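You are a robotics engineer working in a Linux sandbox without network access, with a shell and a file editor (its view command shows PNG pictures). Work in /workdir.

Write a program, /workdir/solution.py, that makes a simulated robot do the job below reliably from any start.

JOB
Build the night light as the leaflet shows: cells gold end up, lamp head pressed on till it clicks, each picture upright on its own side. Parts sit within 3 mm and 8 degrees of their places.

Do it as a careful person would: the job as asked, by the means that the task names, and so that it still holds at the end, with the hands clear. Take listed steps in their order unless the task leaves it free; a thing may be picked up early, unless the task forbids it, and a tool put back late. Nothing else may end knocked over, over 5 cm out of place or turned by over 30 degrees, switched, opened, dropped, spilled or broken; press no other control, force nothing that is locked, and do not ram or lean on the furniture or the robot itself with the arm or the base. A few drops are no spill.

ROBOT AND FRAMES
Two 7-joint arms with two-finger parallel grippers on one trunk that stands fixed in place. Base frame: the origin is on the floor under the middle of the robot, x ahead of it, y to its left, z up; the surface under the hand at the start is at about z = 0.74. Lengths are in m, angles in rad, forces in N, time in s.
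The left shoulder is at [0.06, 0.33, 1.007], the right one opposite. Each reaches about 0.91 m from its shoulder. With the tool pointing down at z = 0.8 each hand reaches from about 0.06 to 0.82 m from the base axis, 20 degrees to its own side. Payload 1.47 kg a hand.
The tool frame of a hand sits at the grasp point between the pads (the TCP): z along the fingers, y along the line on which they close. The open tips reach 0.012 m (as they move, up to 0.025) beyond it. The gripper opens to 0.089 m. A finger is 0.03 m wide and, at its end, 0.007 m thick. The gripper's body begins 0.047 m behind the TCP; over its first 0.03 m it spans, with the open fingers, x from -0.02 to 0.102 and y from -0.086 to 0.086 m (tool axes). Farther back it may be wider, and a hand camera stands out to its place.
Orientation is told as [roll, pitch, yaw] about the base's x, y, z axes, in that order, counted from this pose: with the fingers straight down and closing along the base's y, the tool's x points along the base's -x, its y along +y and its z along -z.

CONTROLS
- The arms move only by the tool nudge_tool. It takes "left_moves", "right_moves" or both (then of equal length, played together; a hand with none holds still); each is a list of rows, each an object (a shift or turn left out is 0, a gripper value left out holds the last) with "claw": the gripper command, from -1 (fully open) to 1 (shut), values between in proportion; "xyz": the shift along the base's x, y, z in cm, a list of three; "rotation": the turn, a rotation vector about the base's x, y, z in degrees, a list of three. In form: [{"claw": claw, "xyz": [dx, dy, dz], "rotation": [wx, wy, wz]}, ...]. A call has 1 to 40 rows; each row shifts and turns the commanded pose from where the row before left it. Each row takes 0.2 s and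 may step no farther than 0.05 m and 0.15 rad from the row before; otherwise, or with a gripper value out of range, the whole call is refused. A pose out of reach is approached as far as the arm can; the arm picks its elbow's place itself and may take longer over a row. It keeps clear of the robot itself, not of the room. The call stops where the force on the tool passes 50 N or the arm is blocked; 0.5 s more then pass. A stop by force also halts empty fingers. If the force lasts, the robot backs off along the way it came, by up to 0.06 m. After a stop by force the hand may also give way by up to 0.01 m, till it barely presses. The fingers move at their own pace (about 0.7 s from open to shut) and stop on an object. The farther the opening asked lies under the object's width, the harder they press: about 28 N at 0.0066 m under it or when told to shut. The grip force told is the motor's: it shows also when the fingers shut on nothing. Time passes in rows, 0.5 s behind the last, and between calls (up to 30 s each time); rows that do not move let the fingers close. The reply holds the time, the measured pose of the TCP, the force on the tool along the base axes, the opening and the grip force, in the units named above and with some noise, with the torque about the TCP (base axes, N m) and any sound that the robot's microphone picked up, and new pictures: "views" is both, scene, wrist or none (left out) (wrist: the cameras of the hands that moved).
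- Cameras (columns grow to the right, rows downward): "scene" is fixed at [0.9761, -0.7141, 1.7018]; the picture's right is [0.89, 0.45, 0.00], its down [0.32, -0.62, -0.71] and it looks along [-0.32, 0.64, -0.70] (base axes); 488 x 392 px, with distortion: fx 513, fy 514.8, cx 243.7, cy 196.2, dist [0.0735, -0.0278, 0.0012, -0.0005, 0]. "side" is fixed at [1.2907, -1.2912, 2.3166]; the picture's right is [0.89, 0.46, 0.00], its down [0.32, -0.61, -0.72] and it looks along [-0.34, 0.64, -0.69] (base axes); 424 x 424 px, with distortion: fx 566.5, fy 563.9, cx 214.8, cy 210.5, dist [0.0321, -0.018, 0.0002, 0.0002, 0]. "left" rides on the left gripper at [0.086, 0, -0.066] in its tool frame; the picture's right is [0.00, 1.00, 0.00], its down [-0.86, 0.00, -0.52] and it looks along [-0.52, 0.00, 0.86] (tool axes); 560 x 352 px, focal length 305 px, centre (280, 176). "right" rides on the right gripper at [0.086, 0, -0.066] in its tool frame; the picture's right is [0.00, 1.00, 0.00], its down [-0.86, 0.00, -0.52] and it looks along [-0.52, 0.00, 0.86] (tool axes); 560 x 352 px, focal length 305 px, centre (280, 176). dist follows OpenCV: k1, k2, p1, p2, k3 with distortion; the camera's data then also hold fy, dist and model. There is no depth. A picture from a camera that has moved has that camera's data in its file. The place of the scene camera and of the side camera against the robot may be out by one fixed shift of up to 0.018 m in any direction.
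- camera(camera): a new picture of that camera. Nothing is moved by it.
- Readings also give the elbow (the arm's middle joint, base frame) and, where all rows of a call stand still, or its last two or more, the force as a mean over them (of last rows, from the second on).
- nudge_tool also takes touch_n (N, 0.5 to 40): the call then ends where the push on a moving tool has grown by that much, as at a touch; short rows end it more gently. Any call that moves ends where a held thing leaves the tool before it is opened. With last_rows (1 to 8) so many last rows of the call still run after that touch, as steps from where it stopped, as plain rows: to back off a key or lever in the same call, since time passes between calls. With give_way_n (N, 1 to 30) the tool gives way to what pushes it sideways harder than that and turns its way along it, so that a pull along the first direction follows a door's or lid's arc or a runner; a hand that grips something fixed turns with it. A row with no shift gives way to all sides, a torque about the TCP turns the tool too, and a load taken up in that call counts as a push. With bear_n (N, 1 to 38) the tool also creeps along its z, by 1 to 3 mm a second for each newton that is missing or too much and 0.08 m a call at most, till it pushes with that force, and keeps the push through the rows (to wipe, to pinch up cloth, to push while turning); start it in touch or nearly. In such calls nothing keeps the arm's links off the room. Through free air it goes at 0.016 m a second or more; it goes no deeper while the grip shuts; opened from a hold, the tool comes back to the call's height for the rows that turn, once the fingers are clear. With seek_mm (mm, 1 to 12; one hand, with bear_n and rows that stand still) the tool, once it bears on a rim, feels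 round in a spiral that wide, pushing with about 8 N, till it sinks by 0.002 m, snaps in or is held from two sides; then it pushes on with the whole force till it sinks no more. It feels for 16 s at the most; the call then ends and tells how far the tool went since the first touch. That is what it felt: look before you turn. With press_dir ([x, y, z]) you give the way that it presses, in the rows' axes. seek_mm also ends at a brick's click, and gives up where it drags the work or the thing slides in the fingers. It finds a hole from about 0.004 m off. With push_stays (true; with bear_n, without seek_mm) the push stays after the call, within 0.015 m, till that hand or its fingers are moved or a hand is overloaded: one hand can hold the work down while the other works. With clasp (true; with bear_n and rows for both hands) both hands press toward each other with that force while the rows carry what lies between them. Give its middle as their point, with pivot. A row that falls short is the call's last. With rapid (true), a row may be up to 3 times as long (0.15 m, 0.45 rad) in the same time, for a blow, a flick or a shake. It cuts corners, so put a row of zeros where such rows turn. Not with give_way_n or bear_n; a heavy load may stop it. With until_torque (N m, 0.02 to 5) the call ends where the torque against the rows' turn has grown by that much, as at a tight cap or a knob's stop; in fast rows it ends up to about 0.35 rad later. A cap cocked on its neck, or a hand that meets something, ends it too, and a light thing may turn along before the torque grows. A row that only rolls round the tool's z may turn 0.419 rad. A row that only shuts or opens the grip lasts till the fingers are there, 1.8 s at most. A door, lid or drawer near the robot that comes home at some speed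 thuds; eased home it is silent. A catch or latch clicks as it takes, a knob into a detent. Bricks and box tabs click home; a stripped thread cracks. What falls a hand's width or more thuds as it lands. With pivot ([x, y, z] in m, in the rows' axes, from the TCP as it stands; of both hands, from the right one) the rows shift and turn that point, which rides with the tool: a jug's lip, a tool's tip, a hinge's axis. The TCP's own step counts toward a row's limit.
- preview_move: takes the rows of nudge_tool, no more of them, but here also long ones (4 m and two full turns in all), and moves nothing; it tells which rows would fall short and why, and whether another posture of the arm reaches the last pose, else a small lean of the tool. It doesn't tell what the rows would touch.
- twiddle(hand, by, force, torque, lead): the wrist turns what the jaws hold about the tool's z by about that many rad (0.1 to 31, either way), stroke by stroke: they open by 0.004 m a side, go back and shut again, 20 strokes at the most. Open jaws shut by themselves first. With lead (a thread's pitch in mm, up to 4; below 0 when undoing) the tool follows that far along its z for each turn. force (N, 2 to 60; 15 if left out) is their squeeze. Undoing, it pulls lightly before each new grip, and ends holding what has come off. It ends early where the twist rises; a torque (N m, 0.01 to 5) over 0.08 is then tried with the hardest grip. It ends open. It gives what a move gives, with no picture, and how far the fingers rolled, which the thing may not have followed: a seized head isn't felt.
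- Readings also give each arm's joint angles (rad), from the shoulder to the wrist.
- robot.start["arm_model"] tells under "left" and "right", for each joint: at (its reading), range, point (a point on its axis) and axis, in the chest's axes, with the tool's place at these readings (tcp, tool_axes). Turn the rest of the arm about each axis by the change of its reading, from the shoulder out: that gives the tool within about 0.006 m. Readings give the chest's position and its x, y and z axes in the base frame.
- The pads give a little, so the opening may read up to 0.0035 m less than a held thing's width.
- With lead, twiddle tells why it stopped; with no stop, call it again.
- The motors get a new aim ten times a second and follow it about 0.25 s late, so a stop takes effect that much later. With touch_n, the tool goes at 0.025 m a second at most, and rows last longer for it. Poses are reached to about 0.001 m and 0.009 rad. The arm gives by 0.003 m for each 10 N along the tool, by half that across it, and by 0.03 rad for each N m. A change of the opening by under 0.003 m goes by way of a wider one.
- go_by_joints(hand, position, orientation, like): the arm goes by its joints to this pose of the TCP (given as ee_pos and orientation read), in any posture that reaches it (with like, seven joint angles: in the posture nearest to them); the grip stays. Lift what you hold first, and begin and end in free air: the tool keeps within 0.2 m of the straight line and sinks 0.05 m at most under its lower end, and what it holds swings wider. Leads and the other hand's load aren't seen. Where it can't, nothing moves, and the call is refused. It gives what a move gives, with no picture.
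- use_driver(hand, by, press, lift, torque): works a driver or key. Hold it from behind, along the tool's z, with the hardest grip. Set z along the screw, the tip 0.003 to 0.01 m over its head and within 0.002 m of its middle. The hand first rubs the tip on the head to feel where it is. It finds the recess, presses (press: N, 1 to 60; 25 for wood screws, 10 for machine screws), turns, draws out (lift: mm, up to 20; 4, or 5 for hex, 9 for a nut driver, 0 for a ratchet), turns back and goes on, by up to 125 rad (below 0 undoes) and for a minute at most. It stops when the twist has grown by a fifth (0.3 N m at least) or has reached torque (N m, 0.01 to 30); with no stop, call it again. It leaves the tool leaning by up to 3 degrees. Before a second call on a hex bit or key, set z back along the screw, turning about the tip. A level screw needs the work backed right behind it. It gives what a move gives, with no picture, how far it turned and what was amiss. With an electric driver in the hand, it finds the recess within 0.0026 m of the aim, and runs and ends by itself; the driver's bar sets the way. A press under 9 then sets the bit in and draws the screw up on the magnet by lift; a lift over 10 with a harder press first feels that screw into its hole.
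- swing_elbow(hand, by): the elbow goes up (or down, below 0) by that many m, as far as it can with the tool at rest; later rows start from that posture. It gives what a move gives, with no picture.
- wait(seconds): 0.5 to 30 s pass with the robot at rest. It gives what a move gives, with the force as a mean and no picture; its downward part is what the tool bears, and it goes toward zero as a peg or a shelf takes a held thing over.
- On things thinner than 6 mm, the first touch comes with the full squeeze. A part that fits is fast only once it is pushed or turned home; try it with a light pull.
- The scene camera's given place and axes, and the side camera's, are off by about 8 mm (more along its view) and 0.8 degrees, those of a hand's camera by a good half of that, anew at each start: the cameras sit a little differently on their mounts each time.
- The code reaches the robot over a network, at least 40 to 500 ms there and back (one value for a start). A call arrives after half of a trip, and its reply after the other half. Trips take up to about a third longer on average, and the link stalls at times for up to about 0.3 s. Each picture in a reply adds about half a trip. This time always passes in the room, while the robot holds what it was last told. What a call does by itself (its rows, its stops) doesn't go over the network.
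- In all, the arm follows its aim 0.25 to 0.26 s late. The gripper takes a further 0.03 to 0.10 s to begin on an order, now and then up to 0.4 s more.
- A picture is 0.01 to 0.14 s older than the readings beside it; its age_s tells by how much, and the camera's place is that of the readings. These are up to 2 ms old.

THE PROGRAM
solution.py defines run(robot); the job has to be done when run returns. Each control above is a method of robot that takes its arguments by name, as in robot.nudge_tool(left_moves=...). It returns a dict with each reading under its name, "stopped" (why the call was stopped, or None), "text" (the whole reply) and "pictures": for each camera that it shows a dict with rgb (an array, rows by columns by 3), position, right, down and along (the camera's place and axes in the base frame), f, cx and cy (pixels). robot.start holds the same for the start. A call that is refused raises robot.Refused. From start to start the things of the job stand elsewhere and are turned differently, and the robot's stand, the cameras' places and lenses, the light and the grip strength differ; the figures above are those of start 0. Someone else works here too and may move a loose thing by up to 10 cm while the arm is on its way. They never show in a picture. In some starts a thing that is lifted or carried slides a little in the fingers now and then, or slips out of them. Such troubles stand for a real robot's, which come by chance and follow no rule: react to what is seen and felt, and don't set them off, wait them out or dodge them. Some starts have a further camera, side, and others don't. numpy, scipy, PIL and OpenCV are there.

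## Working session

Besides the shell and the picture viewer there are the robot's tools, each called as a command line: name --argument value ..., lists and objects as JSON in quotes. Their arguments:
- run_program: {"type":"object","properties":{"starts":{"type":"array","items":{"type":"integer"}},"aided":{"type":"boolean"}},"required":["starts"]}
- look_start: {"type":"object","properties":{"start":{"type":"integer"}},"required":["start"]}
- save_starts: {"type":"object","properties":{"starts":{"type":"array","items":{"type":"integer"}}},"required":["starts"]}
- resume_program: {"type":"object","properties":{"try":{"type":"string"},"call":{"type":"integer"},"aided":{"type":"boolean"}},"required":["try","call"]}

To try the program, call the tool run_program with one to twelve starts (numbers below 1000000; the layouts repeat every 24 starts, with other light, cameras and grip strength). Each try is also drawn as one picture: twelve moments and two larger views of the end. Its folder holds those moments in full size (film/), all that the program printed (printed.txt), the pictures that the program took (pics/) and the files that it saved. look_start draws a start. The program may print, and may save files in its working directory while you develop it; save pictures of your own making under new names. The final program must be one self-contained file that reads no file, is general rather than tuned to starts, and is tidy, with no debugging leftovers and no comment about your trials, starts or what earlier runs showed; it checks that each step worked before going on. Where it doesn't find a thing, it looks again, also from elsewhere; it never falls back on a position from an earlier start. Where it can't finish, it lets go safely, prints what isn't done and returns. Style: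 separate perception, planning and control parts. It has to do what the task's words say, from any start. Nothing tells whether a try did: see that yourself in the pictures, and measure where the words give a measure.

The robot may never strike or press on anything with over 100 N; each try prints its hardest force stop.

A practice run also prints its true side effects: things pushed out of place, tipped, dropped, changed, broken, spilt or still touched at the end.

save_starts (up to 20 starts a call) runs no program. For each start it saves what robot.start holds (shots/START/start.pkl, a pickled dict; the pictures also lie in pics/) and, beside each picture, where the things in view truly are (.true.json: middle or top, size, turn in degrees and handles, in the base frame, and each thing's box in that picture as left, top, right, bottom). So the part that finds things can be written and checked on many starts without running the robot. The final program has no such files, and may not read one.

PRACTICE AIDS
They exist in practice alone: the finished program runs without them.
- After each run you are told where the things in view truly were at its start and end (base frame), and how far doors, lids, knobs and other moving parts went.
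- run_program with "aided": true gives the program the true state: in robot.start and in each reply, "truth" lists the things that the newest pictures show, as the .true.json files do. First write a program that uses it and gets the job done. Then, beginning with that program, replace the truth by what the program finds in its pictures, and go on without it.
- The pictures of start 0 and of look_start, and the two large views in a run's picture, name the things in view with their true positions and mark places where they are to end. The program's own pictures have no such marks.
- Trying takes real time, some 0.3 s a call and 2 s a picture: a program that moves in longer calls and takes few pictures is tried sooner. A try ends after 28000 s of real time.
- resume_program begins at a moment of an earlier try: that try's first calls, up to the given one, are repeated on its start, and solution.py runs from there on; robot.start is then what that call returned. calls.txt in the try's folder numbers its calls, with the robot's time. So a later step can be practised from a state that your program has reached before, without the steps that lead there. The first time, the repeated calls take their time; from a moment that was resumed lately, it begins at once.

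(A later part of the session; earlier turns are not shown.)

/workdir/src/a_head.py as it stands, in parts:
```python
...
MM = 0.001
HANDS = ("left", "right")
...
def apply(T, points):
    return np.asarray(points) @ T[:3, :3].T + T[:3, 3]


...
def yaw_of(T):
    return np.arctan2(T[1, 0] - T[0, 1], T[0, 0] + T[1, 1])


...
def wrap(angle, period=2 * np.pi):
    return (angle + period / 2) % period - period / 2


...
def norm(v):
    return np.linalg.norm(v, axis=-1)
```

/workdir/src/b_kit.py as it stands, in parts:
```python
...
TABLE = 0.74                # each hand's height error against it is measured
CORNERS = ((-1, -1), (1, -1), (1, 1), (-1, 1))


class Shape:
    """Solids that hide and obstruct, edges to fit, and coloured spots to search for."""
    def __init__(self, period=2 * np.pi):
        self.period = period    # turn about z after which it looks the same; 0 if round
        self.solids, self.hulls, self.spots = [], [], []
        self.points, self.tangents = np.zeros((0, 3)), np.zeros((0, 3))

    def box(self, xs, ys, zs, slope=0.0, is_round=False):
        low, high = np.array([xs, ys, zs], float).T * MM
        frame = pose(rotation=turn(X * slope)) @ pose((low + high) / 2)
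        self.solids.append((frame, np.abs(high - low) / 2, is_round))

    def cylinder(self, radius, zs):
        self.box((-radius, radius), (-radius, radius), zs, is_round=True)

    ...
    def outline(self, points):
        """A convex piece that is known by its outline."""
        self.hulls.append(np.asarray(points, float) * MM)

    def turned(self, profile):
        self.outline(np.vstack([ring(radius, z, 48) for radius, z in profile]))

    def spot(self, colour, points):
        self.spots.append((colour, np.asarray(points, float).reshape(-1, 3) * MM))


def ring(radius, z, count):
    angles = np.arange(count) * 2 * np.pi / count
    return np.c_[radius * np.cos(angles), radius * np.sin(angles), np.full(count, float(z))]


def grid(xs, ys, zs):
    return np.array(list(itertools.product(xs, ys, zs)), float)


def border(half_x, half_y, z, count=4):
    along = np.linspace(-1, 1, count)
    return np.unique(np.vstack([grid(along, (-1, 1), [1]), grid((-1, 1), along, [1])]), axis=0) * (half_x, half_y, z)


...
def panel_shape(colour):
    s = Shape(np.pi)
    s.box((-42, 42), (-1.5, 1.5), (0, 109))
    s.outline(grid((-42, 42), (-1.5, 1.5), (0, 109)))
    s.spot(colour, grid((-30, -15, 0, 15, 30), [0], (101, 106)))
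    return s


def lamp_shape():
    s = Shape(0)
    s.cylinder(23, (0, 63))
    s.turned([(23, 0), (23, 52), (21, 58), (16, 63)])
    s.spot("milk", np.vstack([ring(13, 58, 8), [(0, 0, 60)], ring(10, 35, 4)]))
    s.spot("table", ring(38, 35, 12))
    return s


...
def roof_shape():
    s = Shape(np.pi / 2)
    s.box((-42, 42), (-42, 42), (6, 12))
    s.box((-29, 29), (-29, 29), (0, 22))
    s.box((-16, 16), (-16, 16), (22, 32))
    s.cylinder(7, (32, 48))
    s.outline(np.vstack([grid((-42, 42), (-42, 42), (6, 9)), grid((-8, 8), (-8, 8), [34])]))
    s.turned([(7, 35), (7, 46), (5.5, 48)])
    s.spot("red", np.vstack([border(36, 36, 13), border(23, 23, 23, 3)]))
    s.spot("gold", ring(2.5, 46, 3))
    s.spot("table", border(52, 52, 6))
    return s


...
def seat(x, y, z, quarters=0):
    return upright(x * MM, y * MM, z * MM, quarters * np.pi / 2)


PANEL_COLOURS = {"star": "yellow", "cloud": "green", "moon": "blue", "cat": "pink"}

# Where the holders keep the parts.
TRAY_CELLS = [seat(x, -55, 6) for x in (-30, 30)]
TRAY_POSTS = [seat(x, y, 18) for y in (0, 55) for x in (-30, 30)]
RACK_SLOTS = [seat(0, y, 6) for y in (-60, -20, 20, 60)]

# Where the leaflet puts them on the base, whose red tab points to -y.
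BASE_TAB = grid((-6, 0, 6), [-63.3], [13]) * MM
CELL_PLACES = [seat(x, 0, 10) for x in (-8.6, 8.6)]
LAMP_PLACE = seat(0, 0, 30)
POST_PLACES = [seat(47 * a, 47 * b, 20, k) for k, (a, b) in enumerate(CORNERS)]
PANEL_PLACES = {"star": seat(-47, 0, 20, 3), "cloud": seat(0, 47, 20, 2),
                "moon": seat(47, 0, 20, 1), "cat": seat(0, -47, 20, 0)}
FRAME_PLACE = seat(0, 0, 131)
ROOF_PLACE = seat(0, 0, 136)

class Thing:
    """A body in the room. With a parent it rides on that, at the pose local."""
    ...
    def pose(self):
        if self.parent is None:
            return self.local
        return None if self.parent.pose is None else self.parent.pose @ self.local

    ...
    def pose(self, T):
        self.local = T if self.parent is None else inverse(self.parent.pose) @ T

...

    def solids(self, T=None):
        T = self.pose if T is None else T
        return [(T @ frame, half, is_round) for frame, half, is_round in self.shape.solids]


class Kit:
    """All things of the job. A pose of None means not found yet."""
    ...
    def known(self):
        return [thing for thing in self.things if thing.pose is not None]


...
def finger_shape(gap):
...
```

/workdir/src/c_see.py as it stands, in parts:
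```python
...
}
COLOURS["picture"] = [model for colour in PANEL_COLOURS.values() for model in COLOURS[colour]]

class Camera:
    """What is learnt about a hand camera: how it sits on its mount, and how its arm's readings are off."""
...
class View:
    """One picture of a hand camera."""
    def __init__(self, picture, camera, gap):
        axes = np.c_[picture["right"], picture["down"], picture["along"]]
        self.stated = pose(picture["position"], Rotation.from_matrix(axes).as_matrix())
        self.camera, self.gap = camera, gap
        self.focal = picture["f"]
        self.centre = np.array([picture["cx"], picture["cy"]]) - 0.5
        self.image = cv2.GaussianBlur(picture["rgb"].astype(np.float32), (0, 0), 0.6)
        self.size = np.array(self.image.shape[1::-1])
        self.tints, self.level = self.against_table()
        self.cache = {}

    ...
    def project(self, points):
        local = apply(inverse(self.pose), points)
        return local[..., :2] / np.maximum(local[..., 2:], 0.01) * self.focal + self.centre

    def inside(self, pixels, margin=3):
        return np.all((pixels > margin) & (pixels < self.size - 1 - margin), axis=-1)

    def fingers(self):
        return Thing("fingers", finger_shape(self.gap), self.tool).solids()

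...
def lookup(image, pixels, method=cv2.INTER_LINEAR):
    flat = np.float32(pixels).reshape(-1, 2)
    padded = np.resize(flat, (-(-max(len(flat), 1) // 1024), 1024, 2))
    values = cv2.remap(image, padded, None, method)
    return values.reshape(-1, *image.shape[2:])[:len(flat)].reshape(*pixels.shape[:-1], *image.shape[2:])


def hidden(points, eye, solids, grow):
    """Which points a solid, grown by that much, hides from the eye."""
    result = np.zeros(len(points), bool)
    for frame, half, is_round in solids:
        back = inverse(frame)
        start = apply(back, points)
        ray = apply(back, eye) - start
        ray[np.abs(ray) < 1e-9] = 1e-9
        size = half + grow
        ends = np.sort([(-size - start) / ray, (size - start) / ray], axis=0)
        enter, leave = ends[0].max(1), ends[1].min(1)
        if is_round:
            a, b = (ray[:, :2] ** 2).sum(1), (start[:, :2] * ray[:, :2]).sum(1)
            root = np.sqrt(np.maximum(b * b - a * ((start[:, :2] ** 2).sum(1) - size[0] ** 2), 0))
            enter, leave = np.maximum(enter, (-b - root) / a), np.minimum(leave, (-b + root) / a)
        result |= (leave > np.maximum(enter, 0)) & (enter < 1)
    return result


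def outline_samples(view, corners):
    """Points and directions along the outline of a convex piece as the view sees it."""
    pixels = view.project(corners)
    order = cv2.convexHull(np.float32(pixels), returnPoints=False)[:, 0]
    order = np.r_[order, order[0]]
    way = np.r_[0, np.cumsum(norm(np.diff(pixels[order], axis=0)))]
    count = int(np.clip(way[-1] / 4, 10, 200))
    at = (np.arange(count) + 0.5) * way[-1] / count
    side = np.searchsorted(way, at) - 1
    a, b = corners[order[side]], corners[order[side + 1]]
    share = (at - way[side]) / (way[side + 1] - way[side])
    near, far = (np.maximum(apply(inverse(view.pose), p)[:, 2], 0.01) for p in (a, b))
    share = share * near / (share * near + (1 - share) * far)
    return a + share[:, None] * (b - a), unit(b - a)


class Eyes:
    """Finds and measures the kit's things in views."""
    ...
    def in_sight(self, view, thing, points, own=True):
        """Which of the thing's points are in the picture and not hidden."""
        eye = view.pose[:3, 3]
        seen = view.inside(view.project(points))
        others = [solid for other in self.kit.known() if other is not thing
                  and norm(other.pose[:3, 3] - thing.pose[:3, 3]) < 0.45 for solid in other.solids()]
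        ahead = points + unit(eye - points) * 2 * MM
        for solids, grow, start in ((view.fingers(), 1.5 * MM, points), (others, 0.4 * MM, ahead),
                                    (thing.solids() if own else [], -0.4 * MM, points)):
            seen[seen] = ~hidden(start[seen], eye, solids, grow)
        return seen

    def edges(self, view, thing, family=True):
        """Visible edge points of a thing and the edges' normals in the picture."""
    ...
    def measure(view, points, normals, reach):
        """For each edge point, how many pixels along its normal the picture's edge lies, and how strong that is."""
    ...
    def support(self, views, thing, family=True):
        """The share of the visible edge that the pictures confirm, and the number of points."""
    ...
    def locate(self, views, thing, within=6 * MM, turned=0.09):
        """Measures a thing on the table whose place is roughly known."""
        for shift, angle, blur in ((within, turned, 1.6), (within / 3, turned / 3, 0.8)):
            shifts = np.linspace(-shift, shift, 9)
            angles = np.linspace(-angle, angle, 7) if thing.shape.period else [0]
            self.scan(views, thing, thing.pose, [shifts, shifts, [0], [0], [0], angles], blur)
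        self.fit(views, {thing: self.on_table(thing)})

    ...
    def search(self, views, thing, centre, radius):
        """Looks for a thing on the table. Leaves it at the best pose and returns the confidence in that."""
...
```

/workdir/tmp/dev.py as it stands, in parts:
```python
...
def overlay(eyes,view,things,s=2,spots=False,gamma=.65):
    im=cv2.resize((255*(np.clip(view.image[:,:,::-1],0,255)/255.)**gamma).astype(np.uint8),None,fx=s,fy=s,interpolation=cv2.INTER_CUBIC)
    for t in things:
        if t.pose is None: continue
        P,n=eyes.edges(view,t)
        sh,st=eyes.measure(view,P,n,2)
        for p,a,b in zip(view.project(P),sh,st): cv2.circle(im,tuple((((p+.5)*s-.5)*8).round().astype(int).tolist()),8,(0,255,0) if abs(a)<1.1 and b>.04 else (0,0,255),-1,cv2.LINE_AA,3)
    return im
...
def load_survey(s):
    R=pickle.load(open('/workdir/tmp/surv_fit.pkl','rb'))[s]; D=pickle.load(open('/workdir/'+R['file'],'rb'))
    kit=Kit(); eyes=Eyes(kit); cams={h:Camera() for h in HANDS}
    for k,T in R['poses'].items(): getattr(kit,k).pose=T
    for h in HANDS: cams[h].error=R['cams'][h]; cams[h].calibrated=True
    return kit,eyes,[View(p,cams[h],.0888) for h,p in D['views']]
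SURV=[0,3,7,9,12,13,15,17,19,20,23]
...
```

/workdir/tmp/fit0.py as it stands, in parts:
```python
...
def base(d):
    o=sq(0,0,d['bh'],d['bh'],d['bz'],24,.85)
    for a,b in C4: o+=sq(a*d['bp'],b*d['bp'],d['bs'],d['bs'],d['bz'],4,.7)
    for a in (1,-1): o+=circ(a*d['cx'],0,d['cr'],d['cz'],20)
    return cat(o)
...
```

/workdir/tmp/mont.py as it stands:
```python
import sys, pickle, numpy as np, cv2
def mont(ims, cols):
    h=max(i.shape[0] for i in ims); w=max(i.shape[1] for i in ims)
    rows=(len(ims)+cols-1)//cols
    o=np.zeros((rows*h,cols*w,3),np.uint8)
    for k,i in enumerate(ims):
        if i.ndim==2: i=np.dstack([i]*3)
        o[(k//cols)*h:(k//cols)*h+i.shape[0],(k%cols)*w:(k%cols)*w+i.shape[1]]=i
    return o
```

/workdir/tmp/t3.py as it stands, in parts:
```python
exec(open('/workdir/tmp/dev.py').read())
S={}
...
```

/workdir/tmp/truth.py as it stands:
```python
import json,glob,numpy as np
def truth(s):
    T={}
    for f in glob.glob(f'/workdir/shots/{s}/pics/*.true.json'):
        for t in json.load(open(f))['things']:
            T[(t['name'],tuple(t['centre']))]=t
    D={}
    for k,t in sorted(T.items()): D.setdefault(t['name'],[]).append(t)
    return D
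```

View /workdir/tmp/m.png

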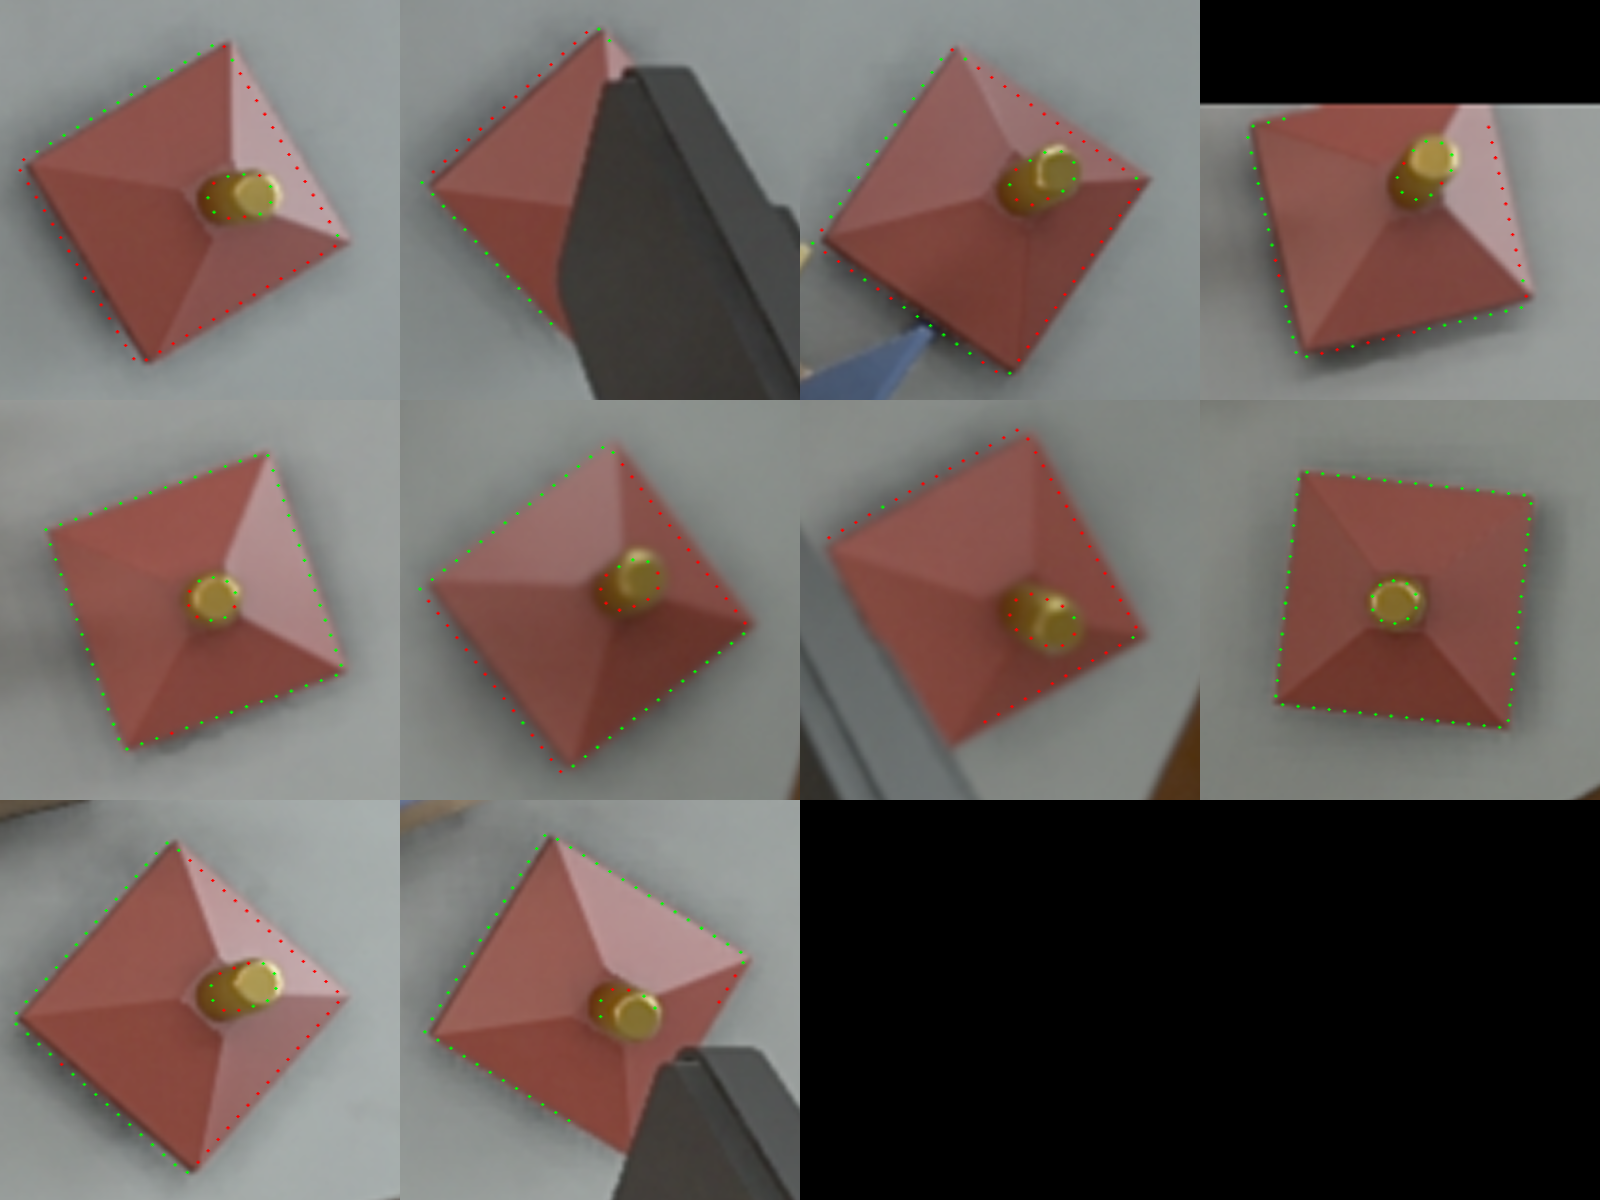

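```bash
cd /workdir && cat > tmp/t5.py <<'E'
exec(open('/workdir/tmp/dev.py').read())
data=[load_survey(s) for s in SURV]
def roof(p):
    h,z0,z1,t,zt,r,k0,k1=p
    s=Shape(np.pi/2)
    s.outline(np.vstack([grid((-h,h),(-h,h),(z0,z1)),grid((-t,t),(-t,t),[zt])]))
    s.turned([(r,k0),(r,k1-1.5),(r-1.5,k1)])
    return s
def lamp(p):
    r,z1,r2,z2,r3,z3=p
    s=Shape(0); s.turned([(r,0),(r,z1),(r2,z2),(r3,z3)]); return s
def resid(name,mk,p,meas=None,reach=3):
    out=[];M=[]
    i=0
    for kit,eyes,views in data:
        t=getattr(kit,name); t.shape=mk(p)
        for v in views:
            if not v.inside(v.project(t.pose[:3,3]),20): continue
            if meas is None:
                P,n=eyes.edges(v,t); sh,st=eyes.measure(v,P,n,reach); ok=st>.05
                px=(v.project(P)+n*sh[:,None])[ok]
                hulls=[cv2.convexHull(np.float32(v.project(apply(t.pose,h)))) for h in t.shape.hulls]
                which=[int(np.argmin([abs(cv2.pointPolygonTest(h,tuple(map(float,q)),True)) for h in hulls])) for q in v.project(P)[ok]]
                M.append((px,which))
            else:
                px,which=meas[i]; i+=1
                hulls=[cv2.convexHull(np.float32(v.project(apply(t.pose,h)))) for h in t.shape.hulls]
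                out+=[cv2.pointPolygonTest(hulls[w],tuple(map(float,q)),True) for q,w in zip(px,which)]
    return M if meas is None else np.array(out)
from scipy.optimize import least_squares
for name,mk,p in (('roof',roof,[42,11,13,10,30,8,30,48]),('lamp',lamp,[23,50,20,57,14,62])):
    p=np.array(p,float); p0=p.copy()
    for reach in (3,2,1.5):
        M=resid(name,mk,p,None,reach)
        r=least_squares(lambda q:np.r_[resid(name,mk,q,M),(q-p0)*.3],p,loss='soft_l1',f_scale=.4,diff_step=.005,max_nfev=8); p=r.x
        print(name,p.round(2),np.median(np.abs(r.fun)).round(3),len(r.fun))
E
time python3 tmp/t5.py
```

```text
roof [42.02 11.18 12.96 10.   30.    8.5  29.95 46.75] 0.311 1833
roof [41.98 10.77 13.04 10.   30.    8.69 30.23 46.36] 0.289 1838
roof [41.94 10.39 13.12 10.   30.    8.73 30.31 46.51] 0.274 1840
lamp [22.87 50.33 19.98 58.19 14.   62.  ] 0.382 1147
lamp [22.87 50.37 20.01 58.14 14.   62.  ] 0.379 1131
lamp [22.87 50.41 20.05 58.08 14.   62.  ] 0.375 1129
real	0m10.791s
user	0m11.289s
sys	0m0.430s
```

```bash
cd /workdir && python3 - <<'E'
import re
s=open('src/b_kit.py').read()
s=s.replace("s.turned([(23, 0), (23, 52), (21, 58), (16, 63)])","s.turned([(22.9, 0), (22.9, 50.4), (20, 58.1), (14, 62)])")
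s=s.replace("""    s.box((-42, 42), (-42, 42), (6, 12))
    s.box((-29, 29), (-29, 29), (0, 22))
    s.box((-16, 16), (-16, 16), (22, 32))
    s.cylinder(7, (32, 48))
    s.outline(np.vstack([grid((-42, 42), (-42, 42), (6, 9)), grid((-8, 8), (-8, 8), [34])]))
    s.turned([(7, 35), (7, 46), (5.5, 48)])
    s.spot("red", np.vstack([border(36, 36, 13), border(23, 23, 23, 3)]))
""","""    s.box((-42, 42), (-42, 42), (10, 14))
    s.box((-29, 29), (-29, 29), (0, 20))
    s.box((-17, 17), (-17, 17), (20, 28))
    s.cylinder(8.7, (28, 47))
    s.outline(np.vstack([grid((-42, 42), (-42, 42), (10.4, 13.1)), grid((-10, 10), (-10, 10), [30])]))
    s.turned([(8.7, 30.3), (8.7, 45), (7.2, 46.5)])
    s.spot("red", np.vstack([border(36, 36, 16), border(25, 25, 22, 3)]))
""")
s=s.replace("ROOF_PLACE = seat(0, 0, 136)","ROOF_PLACE = seat(0, 0, 132)")
open('src/b_kit.py','w').write(s)
E
cat > tmp/t6.py <<'E'
exec(open('/workdir/tmp/dev.py').read())
from collections import defaultdict
C=defaultdict(list); ims=[]
for s in SURV:
    kit,eyes,views=load_survey(s)
    for p,c in zip(kit.panels.values(),('blue','yellow','pink','green')): p.shape=panel_shape(c)
    if kit.leaflet.pose is not None:
        eyes.locate(views,kit.leaflet); print(s,eyes.support(views,kit.leaflet))
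        if len(ims)<4: ims.append(overlay(eyes,max(views,key=lambda v:len(eyes.edges(v,kit.leaflet)[0])),kit.loose,1.5))
    for t in kit.known():
        for v in views:
            for c,P in t.shape.spots:
                P=apply(t.pose,P); P=P[eyes.in_sight(v,t,P,own=False)]
                if len(P): C[c]+=list(lookup(v.tints,v.project(P)))
    for v in views:
        P=apply(kit.base.pose,BASE_TAB); P=P[eyes.in_sight(v,kit.base,P)]
        if len(P): C['tab']+=list(lookup(v.tints,v.project(P)))
for c,L in C.items():
    L=np.array(L); print(c,len(L),*[np.percentile(L[:,k],[5,25,50,75,95]).round(2) for k in range(3)])
cv2.imwrite('tmp/m.png',mont(ims,2))
E
time python3 tmp/t6.py
```

```text
0 (np.float32(0.65310377), 168)
9 (np.float32(0.8206871), 249)
13 (np.float32(0.9145512), 208)
19 (np.float32(0.8324491), 249)
walnut 1627 [-1.03 -0.87 -0.77 -0.69 -0.58] [0.27 0.31 0.34 0.37 0.4 ] [-0.32 -0.27 -0.23 -0.2  -0.16]
black 293 [-3.   -1.78 -1.36 -1.19 -0.91] [0.03 0.06 0.09 0.12 0.29] [-0.13 -0.03 -0.01  0.01  0.04]
table 2151 [-0.51 -0.28 -0.17 -0.07  0.07] [-0.02 -0.    0.01  0.02  0.04] [-0.04 -0.01 -0.01  0.    0.01]
beech 938 [-0.68 -0.38 -0.25 -0.15  0.01] [0.21 0.25 0.26 0.27 0.29] [-0.35 -0.31 -0.29 -0.28 -0.23]
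red 516 [-1.24 -1.06 -0.86 -0.61 -0.03] [0.3  0.64 0.81 0.89 0.98] [-0.21 -0.16 -0.12 -0.04  0.03]
gold 486 [-0.59 -0.43 -0.24  0.03  0.56] [0.15 0.26 0.3  0.32 0.35] [-1.15 -0.87 -0.73 -0.6  -0.46]
milk 429 [0.02 0.16 0.27 0.37 0.46] [0.03 0.07 0.1  0.13 0.15] [-0.15 -0.13 -0.11 -0.07 -0.05]
print 96 [-1.63 -1.5  -1.41 -1.12 -0.49] [0.11 0.32 0.82 0.88 0.94] [-0.29 -0.2  -0.16 -0.11 -0.06]
paper 127 [-0.21 -0.13 -0.04 -0.    0.12] [0.04 0.05 0.07 0.1  0.12] [-0.1  -0.08 -0.07 -0.05 -0.04]
blue 249 [-1.07 -0.66 -0.57 -0.52 -0.41] [-0.25 -0.21 -0.18 -0.11 -0.07] [0.3  0.34 0.38 0.41 0.44]
yellow 227 [-0.39 -0.05  0.09  0.14  0.23] [0.16 0.18 0.19 0.21 0.24] [-0.72 -0.63 -0.57 -0.53 -0.49]
pink 191 [-0.6  -0.21 -0.07  0.02  0.13] [0.26 0.29 0.31 0.34 0.42] [-0.14 -0.04  0.    0.02  0.04]
green 172 [-0.78 -0.44 -0.12  0.03  0.11] [-0.32 -0.28 -0.25 -0.22 -0.19] [-0.28 -0.23 -0.2  -0.18 -0.16]
tab 87 [-1.41 -1.28 -1.09 -0.94 -0.84] [0.54 0.64 0.73 0.81 1.01] [-0.2  -0.15 -0.11 -0.08 -0.05]
real	0m11.498s
user	0m11.288s
sys	0m0.175s
```

View /workdir/tmp/m.png

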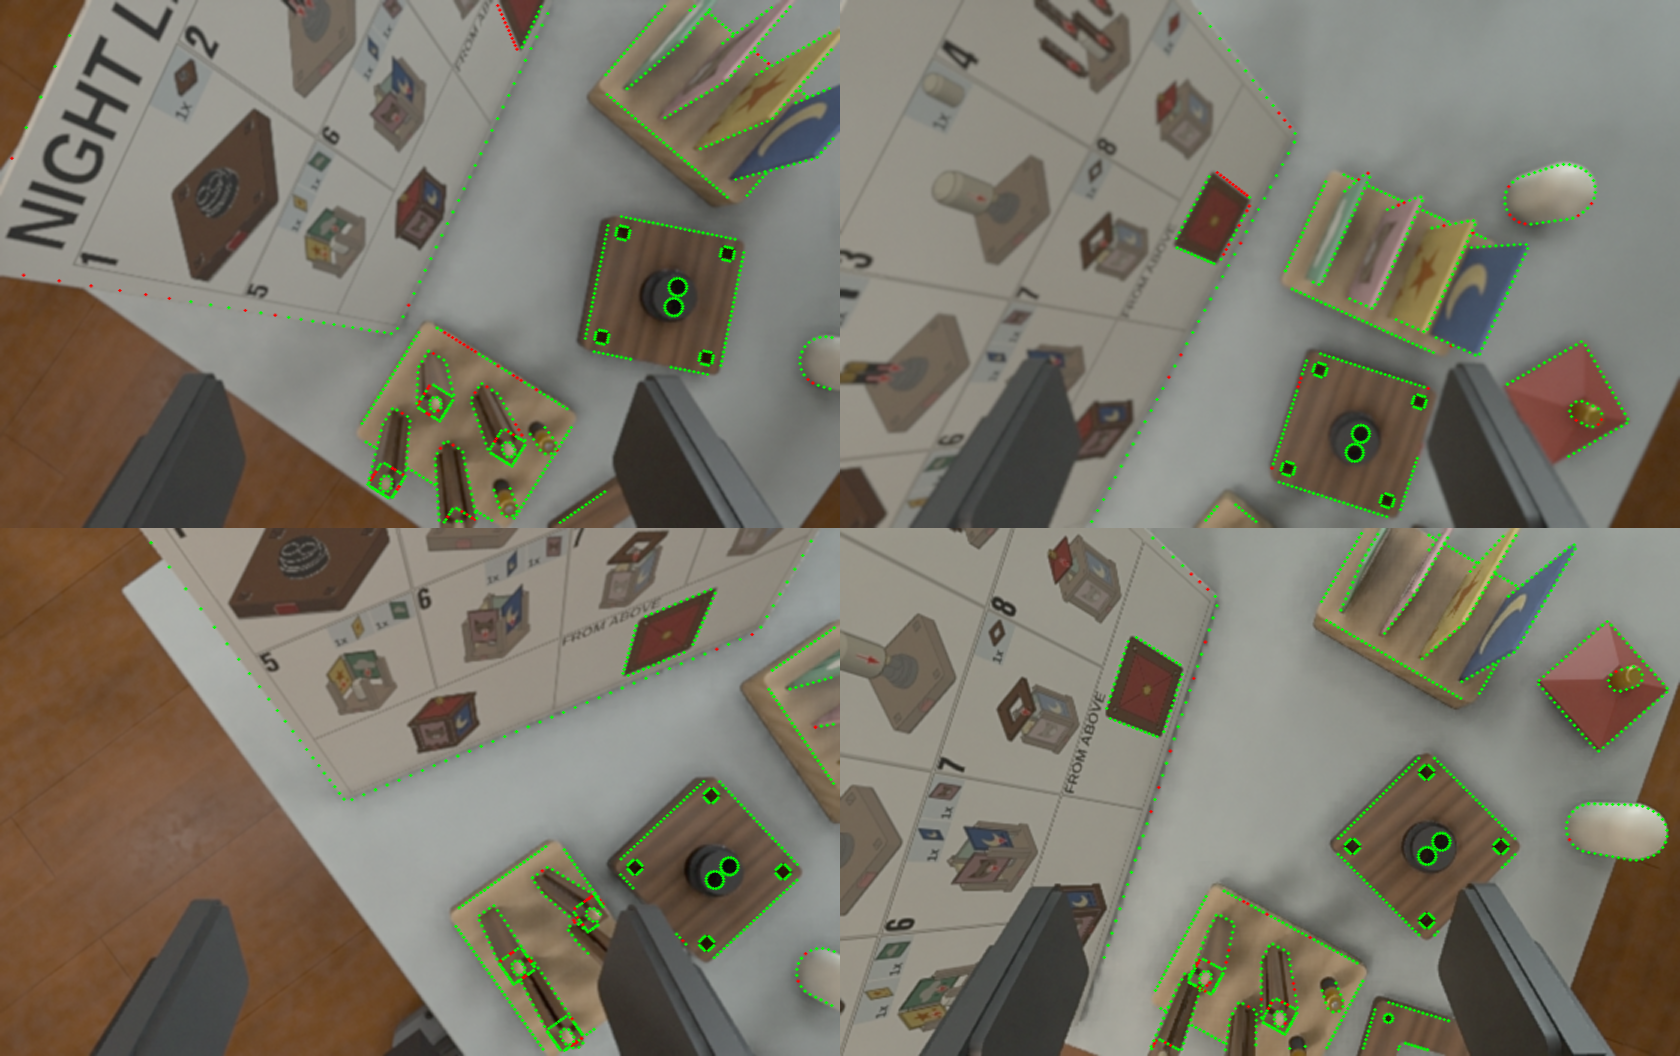

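```bash
cd /workdir && python3 - <<'E'
import re
s=open('src/c_see.py').read()
a=s.index('COLOURS = {'); b=s.index('COLOURS["picture"]')
s=s[:a]+'''COLOURS = {
    "table": [((-0.12, 0.005, -0.008), (0.26, 0.025, 0.025))],
    "paper": [((-0.08, 0.07, -0.07), (0.2, 0.035, 0.03))],
    "milk": [((0.25, 0.1, -0.1), (0.2, 0.04, 0.04))],
    "walnut": [((-0.8, 0.34, -0.235), (0.24, 0.06, 0.06))],
    "beech": [((-0.27, 0.26, -0.295), (0.27, 0.04, 0.05))],
    "black": [((-1.6, 0.08, -0.01), (0.65, 0.09, 0.07))],
    "red": [((-0.95, 0.82, -0.12), (0.3, 0.15, 0.08)), ((-0.35, 0.48, -0.02), (0.3, 0.14, 0.06))],
    "print": [((-1.35, 0.65, -0.17), (0.35, 0.25, 0.1))],
    "gold": [((-0.15, 0.28, -0.8), (0.42, 0.07, 0.22))],
    "yellow": [((-0.05, 0.19, -0.6), (0.35, 0.04, 0.1))],
    "green": [((-0.25, -0.25, -0.21), (0.4, 0.06, 0.05))],
    "blue": [((-0.65, -0.17, 0.38), (0.35, 0.08, 0.08))],
    "pink": [((-0.17, 0.32, -0.01), (0.35, 0.06, 0.06))],
}
'''+s[b:]
a=s.index('def hidden('); b=s.index('def outline_samples')
s=s[:a]+'''def hidden(points, eye, solids, grow):
    """Which points a solid, grown by that much, hides from the eye."""
    if not len(points) or not len(solids):
        return np.zeros(len(points), bool)
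    middle = points.mean(0)
    sight, away = middle - eye, solids["frame"][:, :3, 3] - eye
    aside = norm(away - np.outer(np.clip(away @ sight / (sight @ sight), 0, 1), sight))
    solids = solids[aside < norm(solids["half"]) + norm(points - middle).max() + 2 * abs(grow)]
    R, centre, size = solids["frame"][:, :3, :3], solids["frame"][:, None, :3, 3], solids["half"][:, None] + grow
    start, ray = (points - centre) @ R, (eye - points) @ R
    ray[np.abs(ray) < 1e-9] = 1e-9
    first, second = (-size - start) / ray, (size - start) / ray
    enter, leave = np.minimum(first, second).max(-1), np.maximum(first, second).min(-1)
    start, ray, is_round = start[..., :2], ray[..., :2], solids["round"][:, None]
    a, b = (ray ** 2).sum(-1), (start * ray).sum(-1)
    root = np.sqrt(np.maximum(b * b - a * ((start ** 2).sum(-1) - size[..., 0] ** 2), 0))
    enter = np.where(is_round, np.maximum(enter, (-b - root) / a), enter)
    leave = np.where(is_round, np.minimum(leave, (-b + root) / a), leave)
    return ((leave > np.maximum(enter, 0)) & (enter < 1)).any(0)


'''+s[b:]
s=s.replace('''        others = [solid for other in self.kit.known() if other is not thing
                  and norm(other.pose[:3, 3] - thing.pose[:3, 3]) < 0.45 for solid in other.solids()]
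''','''        others = solids_of(other for other in self.kit.known() if other is not thing)
''')
s=s.replace('''(thing.solids() if own else [], -0.4 * MM, points)):''','''(thing.solids() if own else NO_SOLIDS, -0.4 * MM, points)):''')
s=s.replace('''return Thing("fingers", finger_shape(self.gap), self.tool).solids()''','''return self.finger_shape.at(self.tool)''')
s=s.replace('''self.camera, self.gap = camera, gap''','''self.camera, self.finger_shape = camera, finger_shape(gap)''')
open('src/c_see.py','w').write(s)

s=open('src/b_kit.py').read()
s=s.replace('''CORNERS = ((-1, -1), (1, -1), (1, 1), (-1, 1))
''','''CORNERS = ((-1, -1), (1, -1), (1, 1), (-1, 1))
NO_SOLIDS = np.zeros(0, [("frame", float, (4, 4)), ("half", float, 3), ("round", bool)])
''')
s=s.replace("self.solids, self.hulls, self.spots = [], [], []","self.solids, self.hulls, self.spots = NO_SOLIDS, [], []")
s=s.replace("self.solids.append((frame, np.abs(high - low) / 2, is_round))","self.solids = np.append(self.solids, np.array((frame, np.abs(high - low) / 2, is_round), NO_SOLIDS.dtype))")
s=s.replace('''    def spot(self, colour, points):
        self.spots.append((colour, np.asarray(points, float).reshape(-1, 3) * MM))
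''','''    def spot(self, colour, points):
        self.spots.append((colour, np.asarray(points, float).reshape(-1, 3) * MM))

    def at(self, T):
        """Its solids when it stands at that pose."""
        solids = self.solids.copy()
        solids["frame"] = T @ solids["frame"]
        return solids
''')
s=s.replace('''    def solids(self, T=None):
        T = self.pose if T is None else T
        return [(T @ frame, half, is_round) for frame, half, is_round in self.shape.solids]
''','''    def solids(self):
        return self.shape.at(self.pose)


def solids_of(things):
    return np.concatenate([NO_SOLIDS] + [thing.solids() for thing in things], dtype=NO_SOLIDS.dtype)
''')
open('src/b_kit.py','w').write(s)
E
cat > tmp/t7.py <<'E'
exec(open('/workdir/tmp/dev.py').read())
import cProfile,pstats
def go(s):
    k0,_,_=load_survey(s)
    D=pickle.load(open(pickle.load(open('tmp/surv_fit.pkl','rb'))[s]['file'],'rb'))
    kit=Kit(); eyes=Eyes(kit); cams={h:Camera() for h in HANDS}
    views=[View(p,cams[h],.0888) for h,p in D['views']]
    sc=D['start']['pictures']['scene']; c=sc['position']+sc['along']*(0.78-sc['position'][2])/sc['along'][2]
    out=[]; t0=time.time()
    for t,t_ in zip(kit.loose,k0.loose):
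        conf=eyes.search(views,t,c,.45)
        e='' if t_.pose is None else f"{norm((t.pose-t_.pose)[:3,3])*1000:.0f}/{np.degrees(wrap(yaw_of(t.pose)-yaw_of(t_.pose),t.shape.period or 1e-9)):.0f}"
        out.append(f"{t.name[:6]} {conf:.2f} {e}")
    print(s,round(time.time()-t0,1),' | '.join(out))
pr=cProfile.Profile(); pr.enable(); go(0); pr.disable(); pstats.Stats(pr).sort_stats('tottime').print_stats(8)
for s in SURV: go(s)
E
time python3 tmp/t7.py | grep -v '^$'
```

```text
0 12.0 base 0.80 5/-0 | post h 0.85 1/0 | panel  0.74 4/-1 | top fr 0.86 6/0 | roof 0.94 9/0 | lamp h 0.76 7/-0 | leafle 0.83 2/1
         999585 function calls (923641 primitive calls) in 12.287 seconds
   Ordered by: internal time
   List reduced from 310 to 8 due to restriction <8>
   ncalls  tottime  percall  cumtime  percall filename:lineno(function)
     9956    1.438    0.000    1.451    0.000 /workdir/src/a_head.py:46(apply)
     4732    1.075    0.000    2.538    0.001 /workdir/src/c_see.py:77(project)
    35475    0.955    0.000    0.955    0.000 {method 'reduce' of 'numpy.ufunc' objects}
     1528    0.910    0.001    0.910    0.001 {remap}
     6456    0.849    0.000    1.714    0.000 /workdir/src/c_see.py:111(hidden)
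       32    0.479    0.015    3.425    0.107 /workdir/src/c_see.py:223(scan)
     1236    0.420    0.000    3.627    0.003 {built-in method builtins.sum}
      316    0.353    0.001    0.688    0.002 /workdir/src/c_see.py:87(likeness)
0 10.2 base 0.80 5/-0 | post h 0.85 1/0 | panel  0.74 4/-1 | top fr 0.86 6/0 | roof 0.94 9/0 | lamp h 0.76 7/-0 | leafle 0.83 2/1
3 10.3 base 0.81 4/-0 | post h 0.79 4/2 | panel  0.82 3/-1 | top fr 0.90 6/-0 | roof 0.82 3/-1 | lamp h 0.84 3/-0 | leafle 0.90 
7 9.2 base 0.83 3/-0 | post h 0.90 2/-1 | panel  0.64 8/-0 | top fr 0.91 2/-0 | roof 0.85 13/-1 | lamp h 0.92 7/-0 | leafle 0.79 
9 6.3 base 0.88 3/-1 | post h 0.92 1/-1 | panel  0.93 4/-0 | top fr 0.96 3/-0 | roof 0.96 5/-0 | lamp h 0.91 4/0 | leafle 0.92 6/-1
12 10.7 base 0.79 11/-1 | post h 0.85 2/0 | panel  0.75 7/0 | top fr 0.83 2/0 | roof 0.86 6/-1 | lamp h 0.87 1/0 | leafle 0.65 
13 7.5 base 0.91 4/-0 | post h 0.88 3/-1 | panel  0.95 5/-1 | top fr 0.93 1/1 | roof 0.81 8/0 | lamp h 0.75 7/0 | leafle 0.95 7/-1
15 6.7 base 0.91 2/-1 | post h 0.86 3/0 | panel  0.83 3/-0 | top fr 0.96 3/-0 | roof 0.96 3/0 | lamp h 0.92 2/0 | leafle 0.87 
17 6.8 base 0.95 3/-0 | post h 0.90 4/-0 | panel  0.91 2/-0 | top fr 0.96 4/-0 | roof 0.98 3/0 | lamp h 0.90 3/0 | leafle 0.91 
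19 7.1 base 0.85 1/0 | post h 0.91 3/0 | panel  0.95 2/1 | top fr 0.93 3/0 | roof 0.92 1/0 | lamp h 0.90 2/0 | leafle 0.91 3/-1
20 9.0 base 0.83 5/0 | post h 0.87 4/0 | panel  0.77 4/-0 | top fr 0.93 5/0 | roof 0.85 14/-0 | lamp h 0.83 3/-0 | leafle 0.90 
23 6.3 base 0.90 3/-0 | post h 0.90 3/-0 | panel  0.83 1/1 | top fr 0.95 4/-1 | roof 0.86 6/-0 | lamp h 0.93 5/-0 | leafle 0.87 
real	1m46.043s
user	1m37.750s
sys	0m2.272s
```

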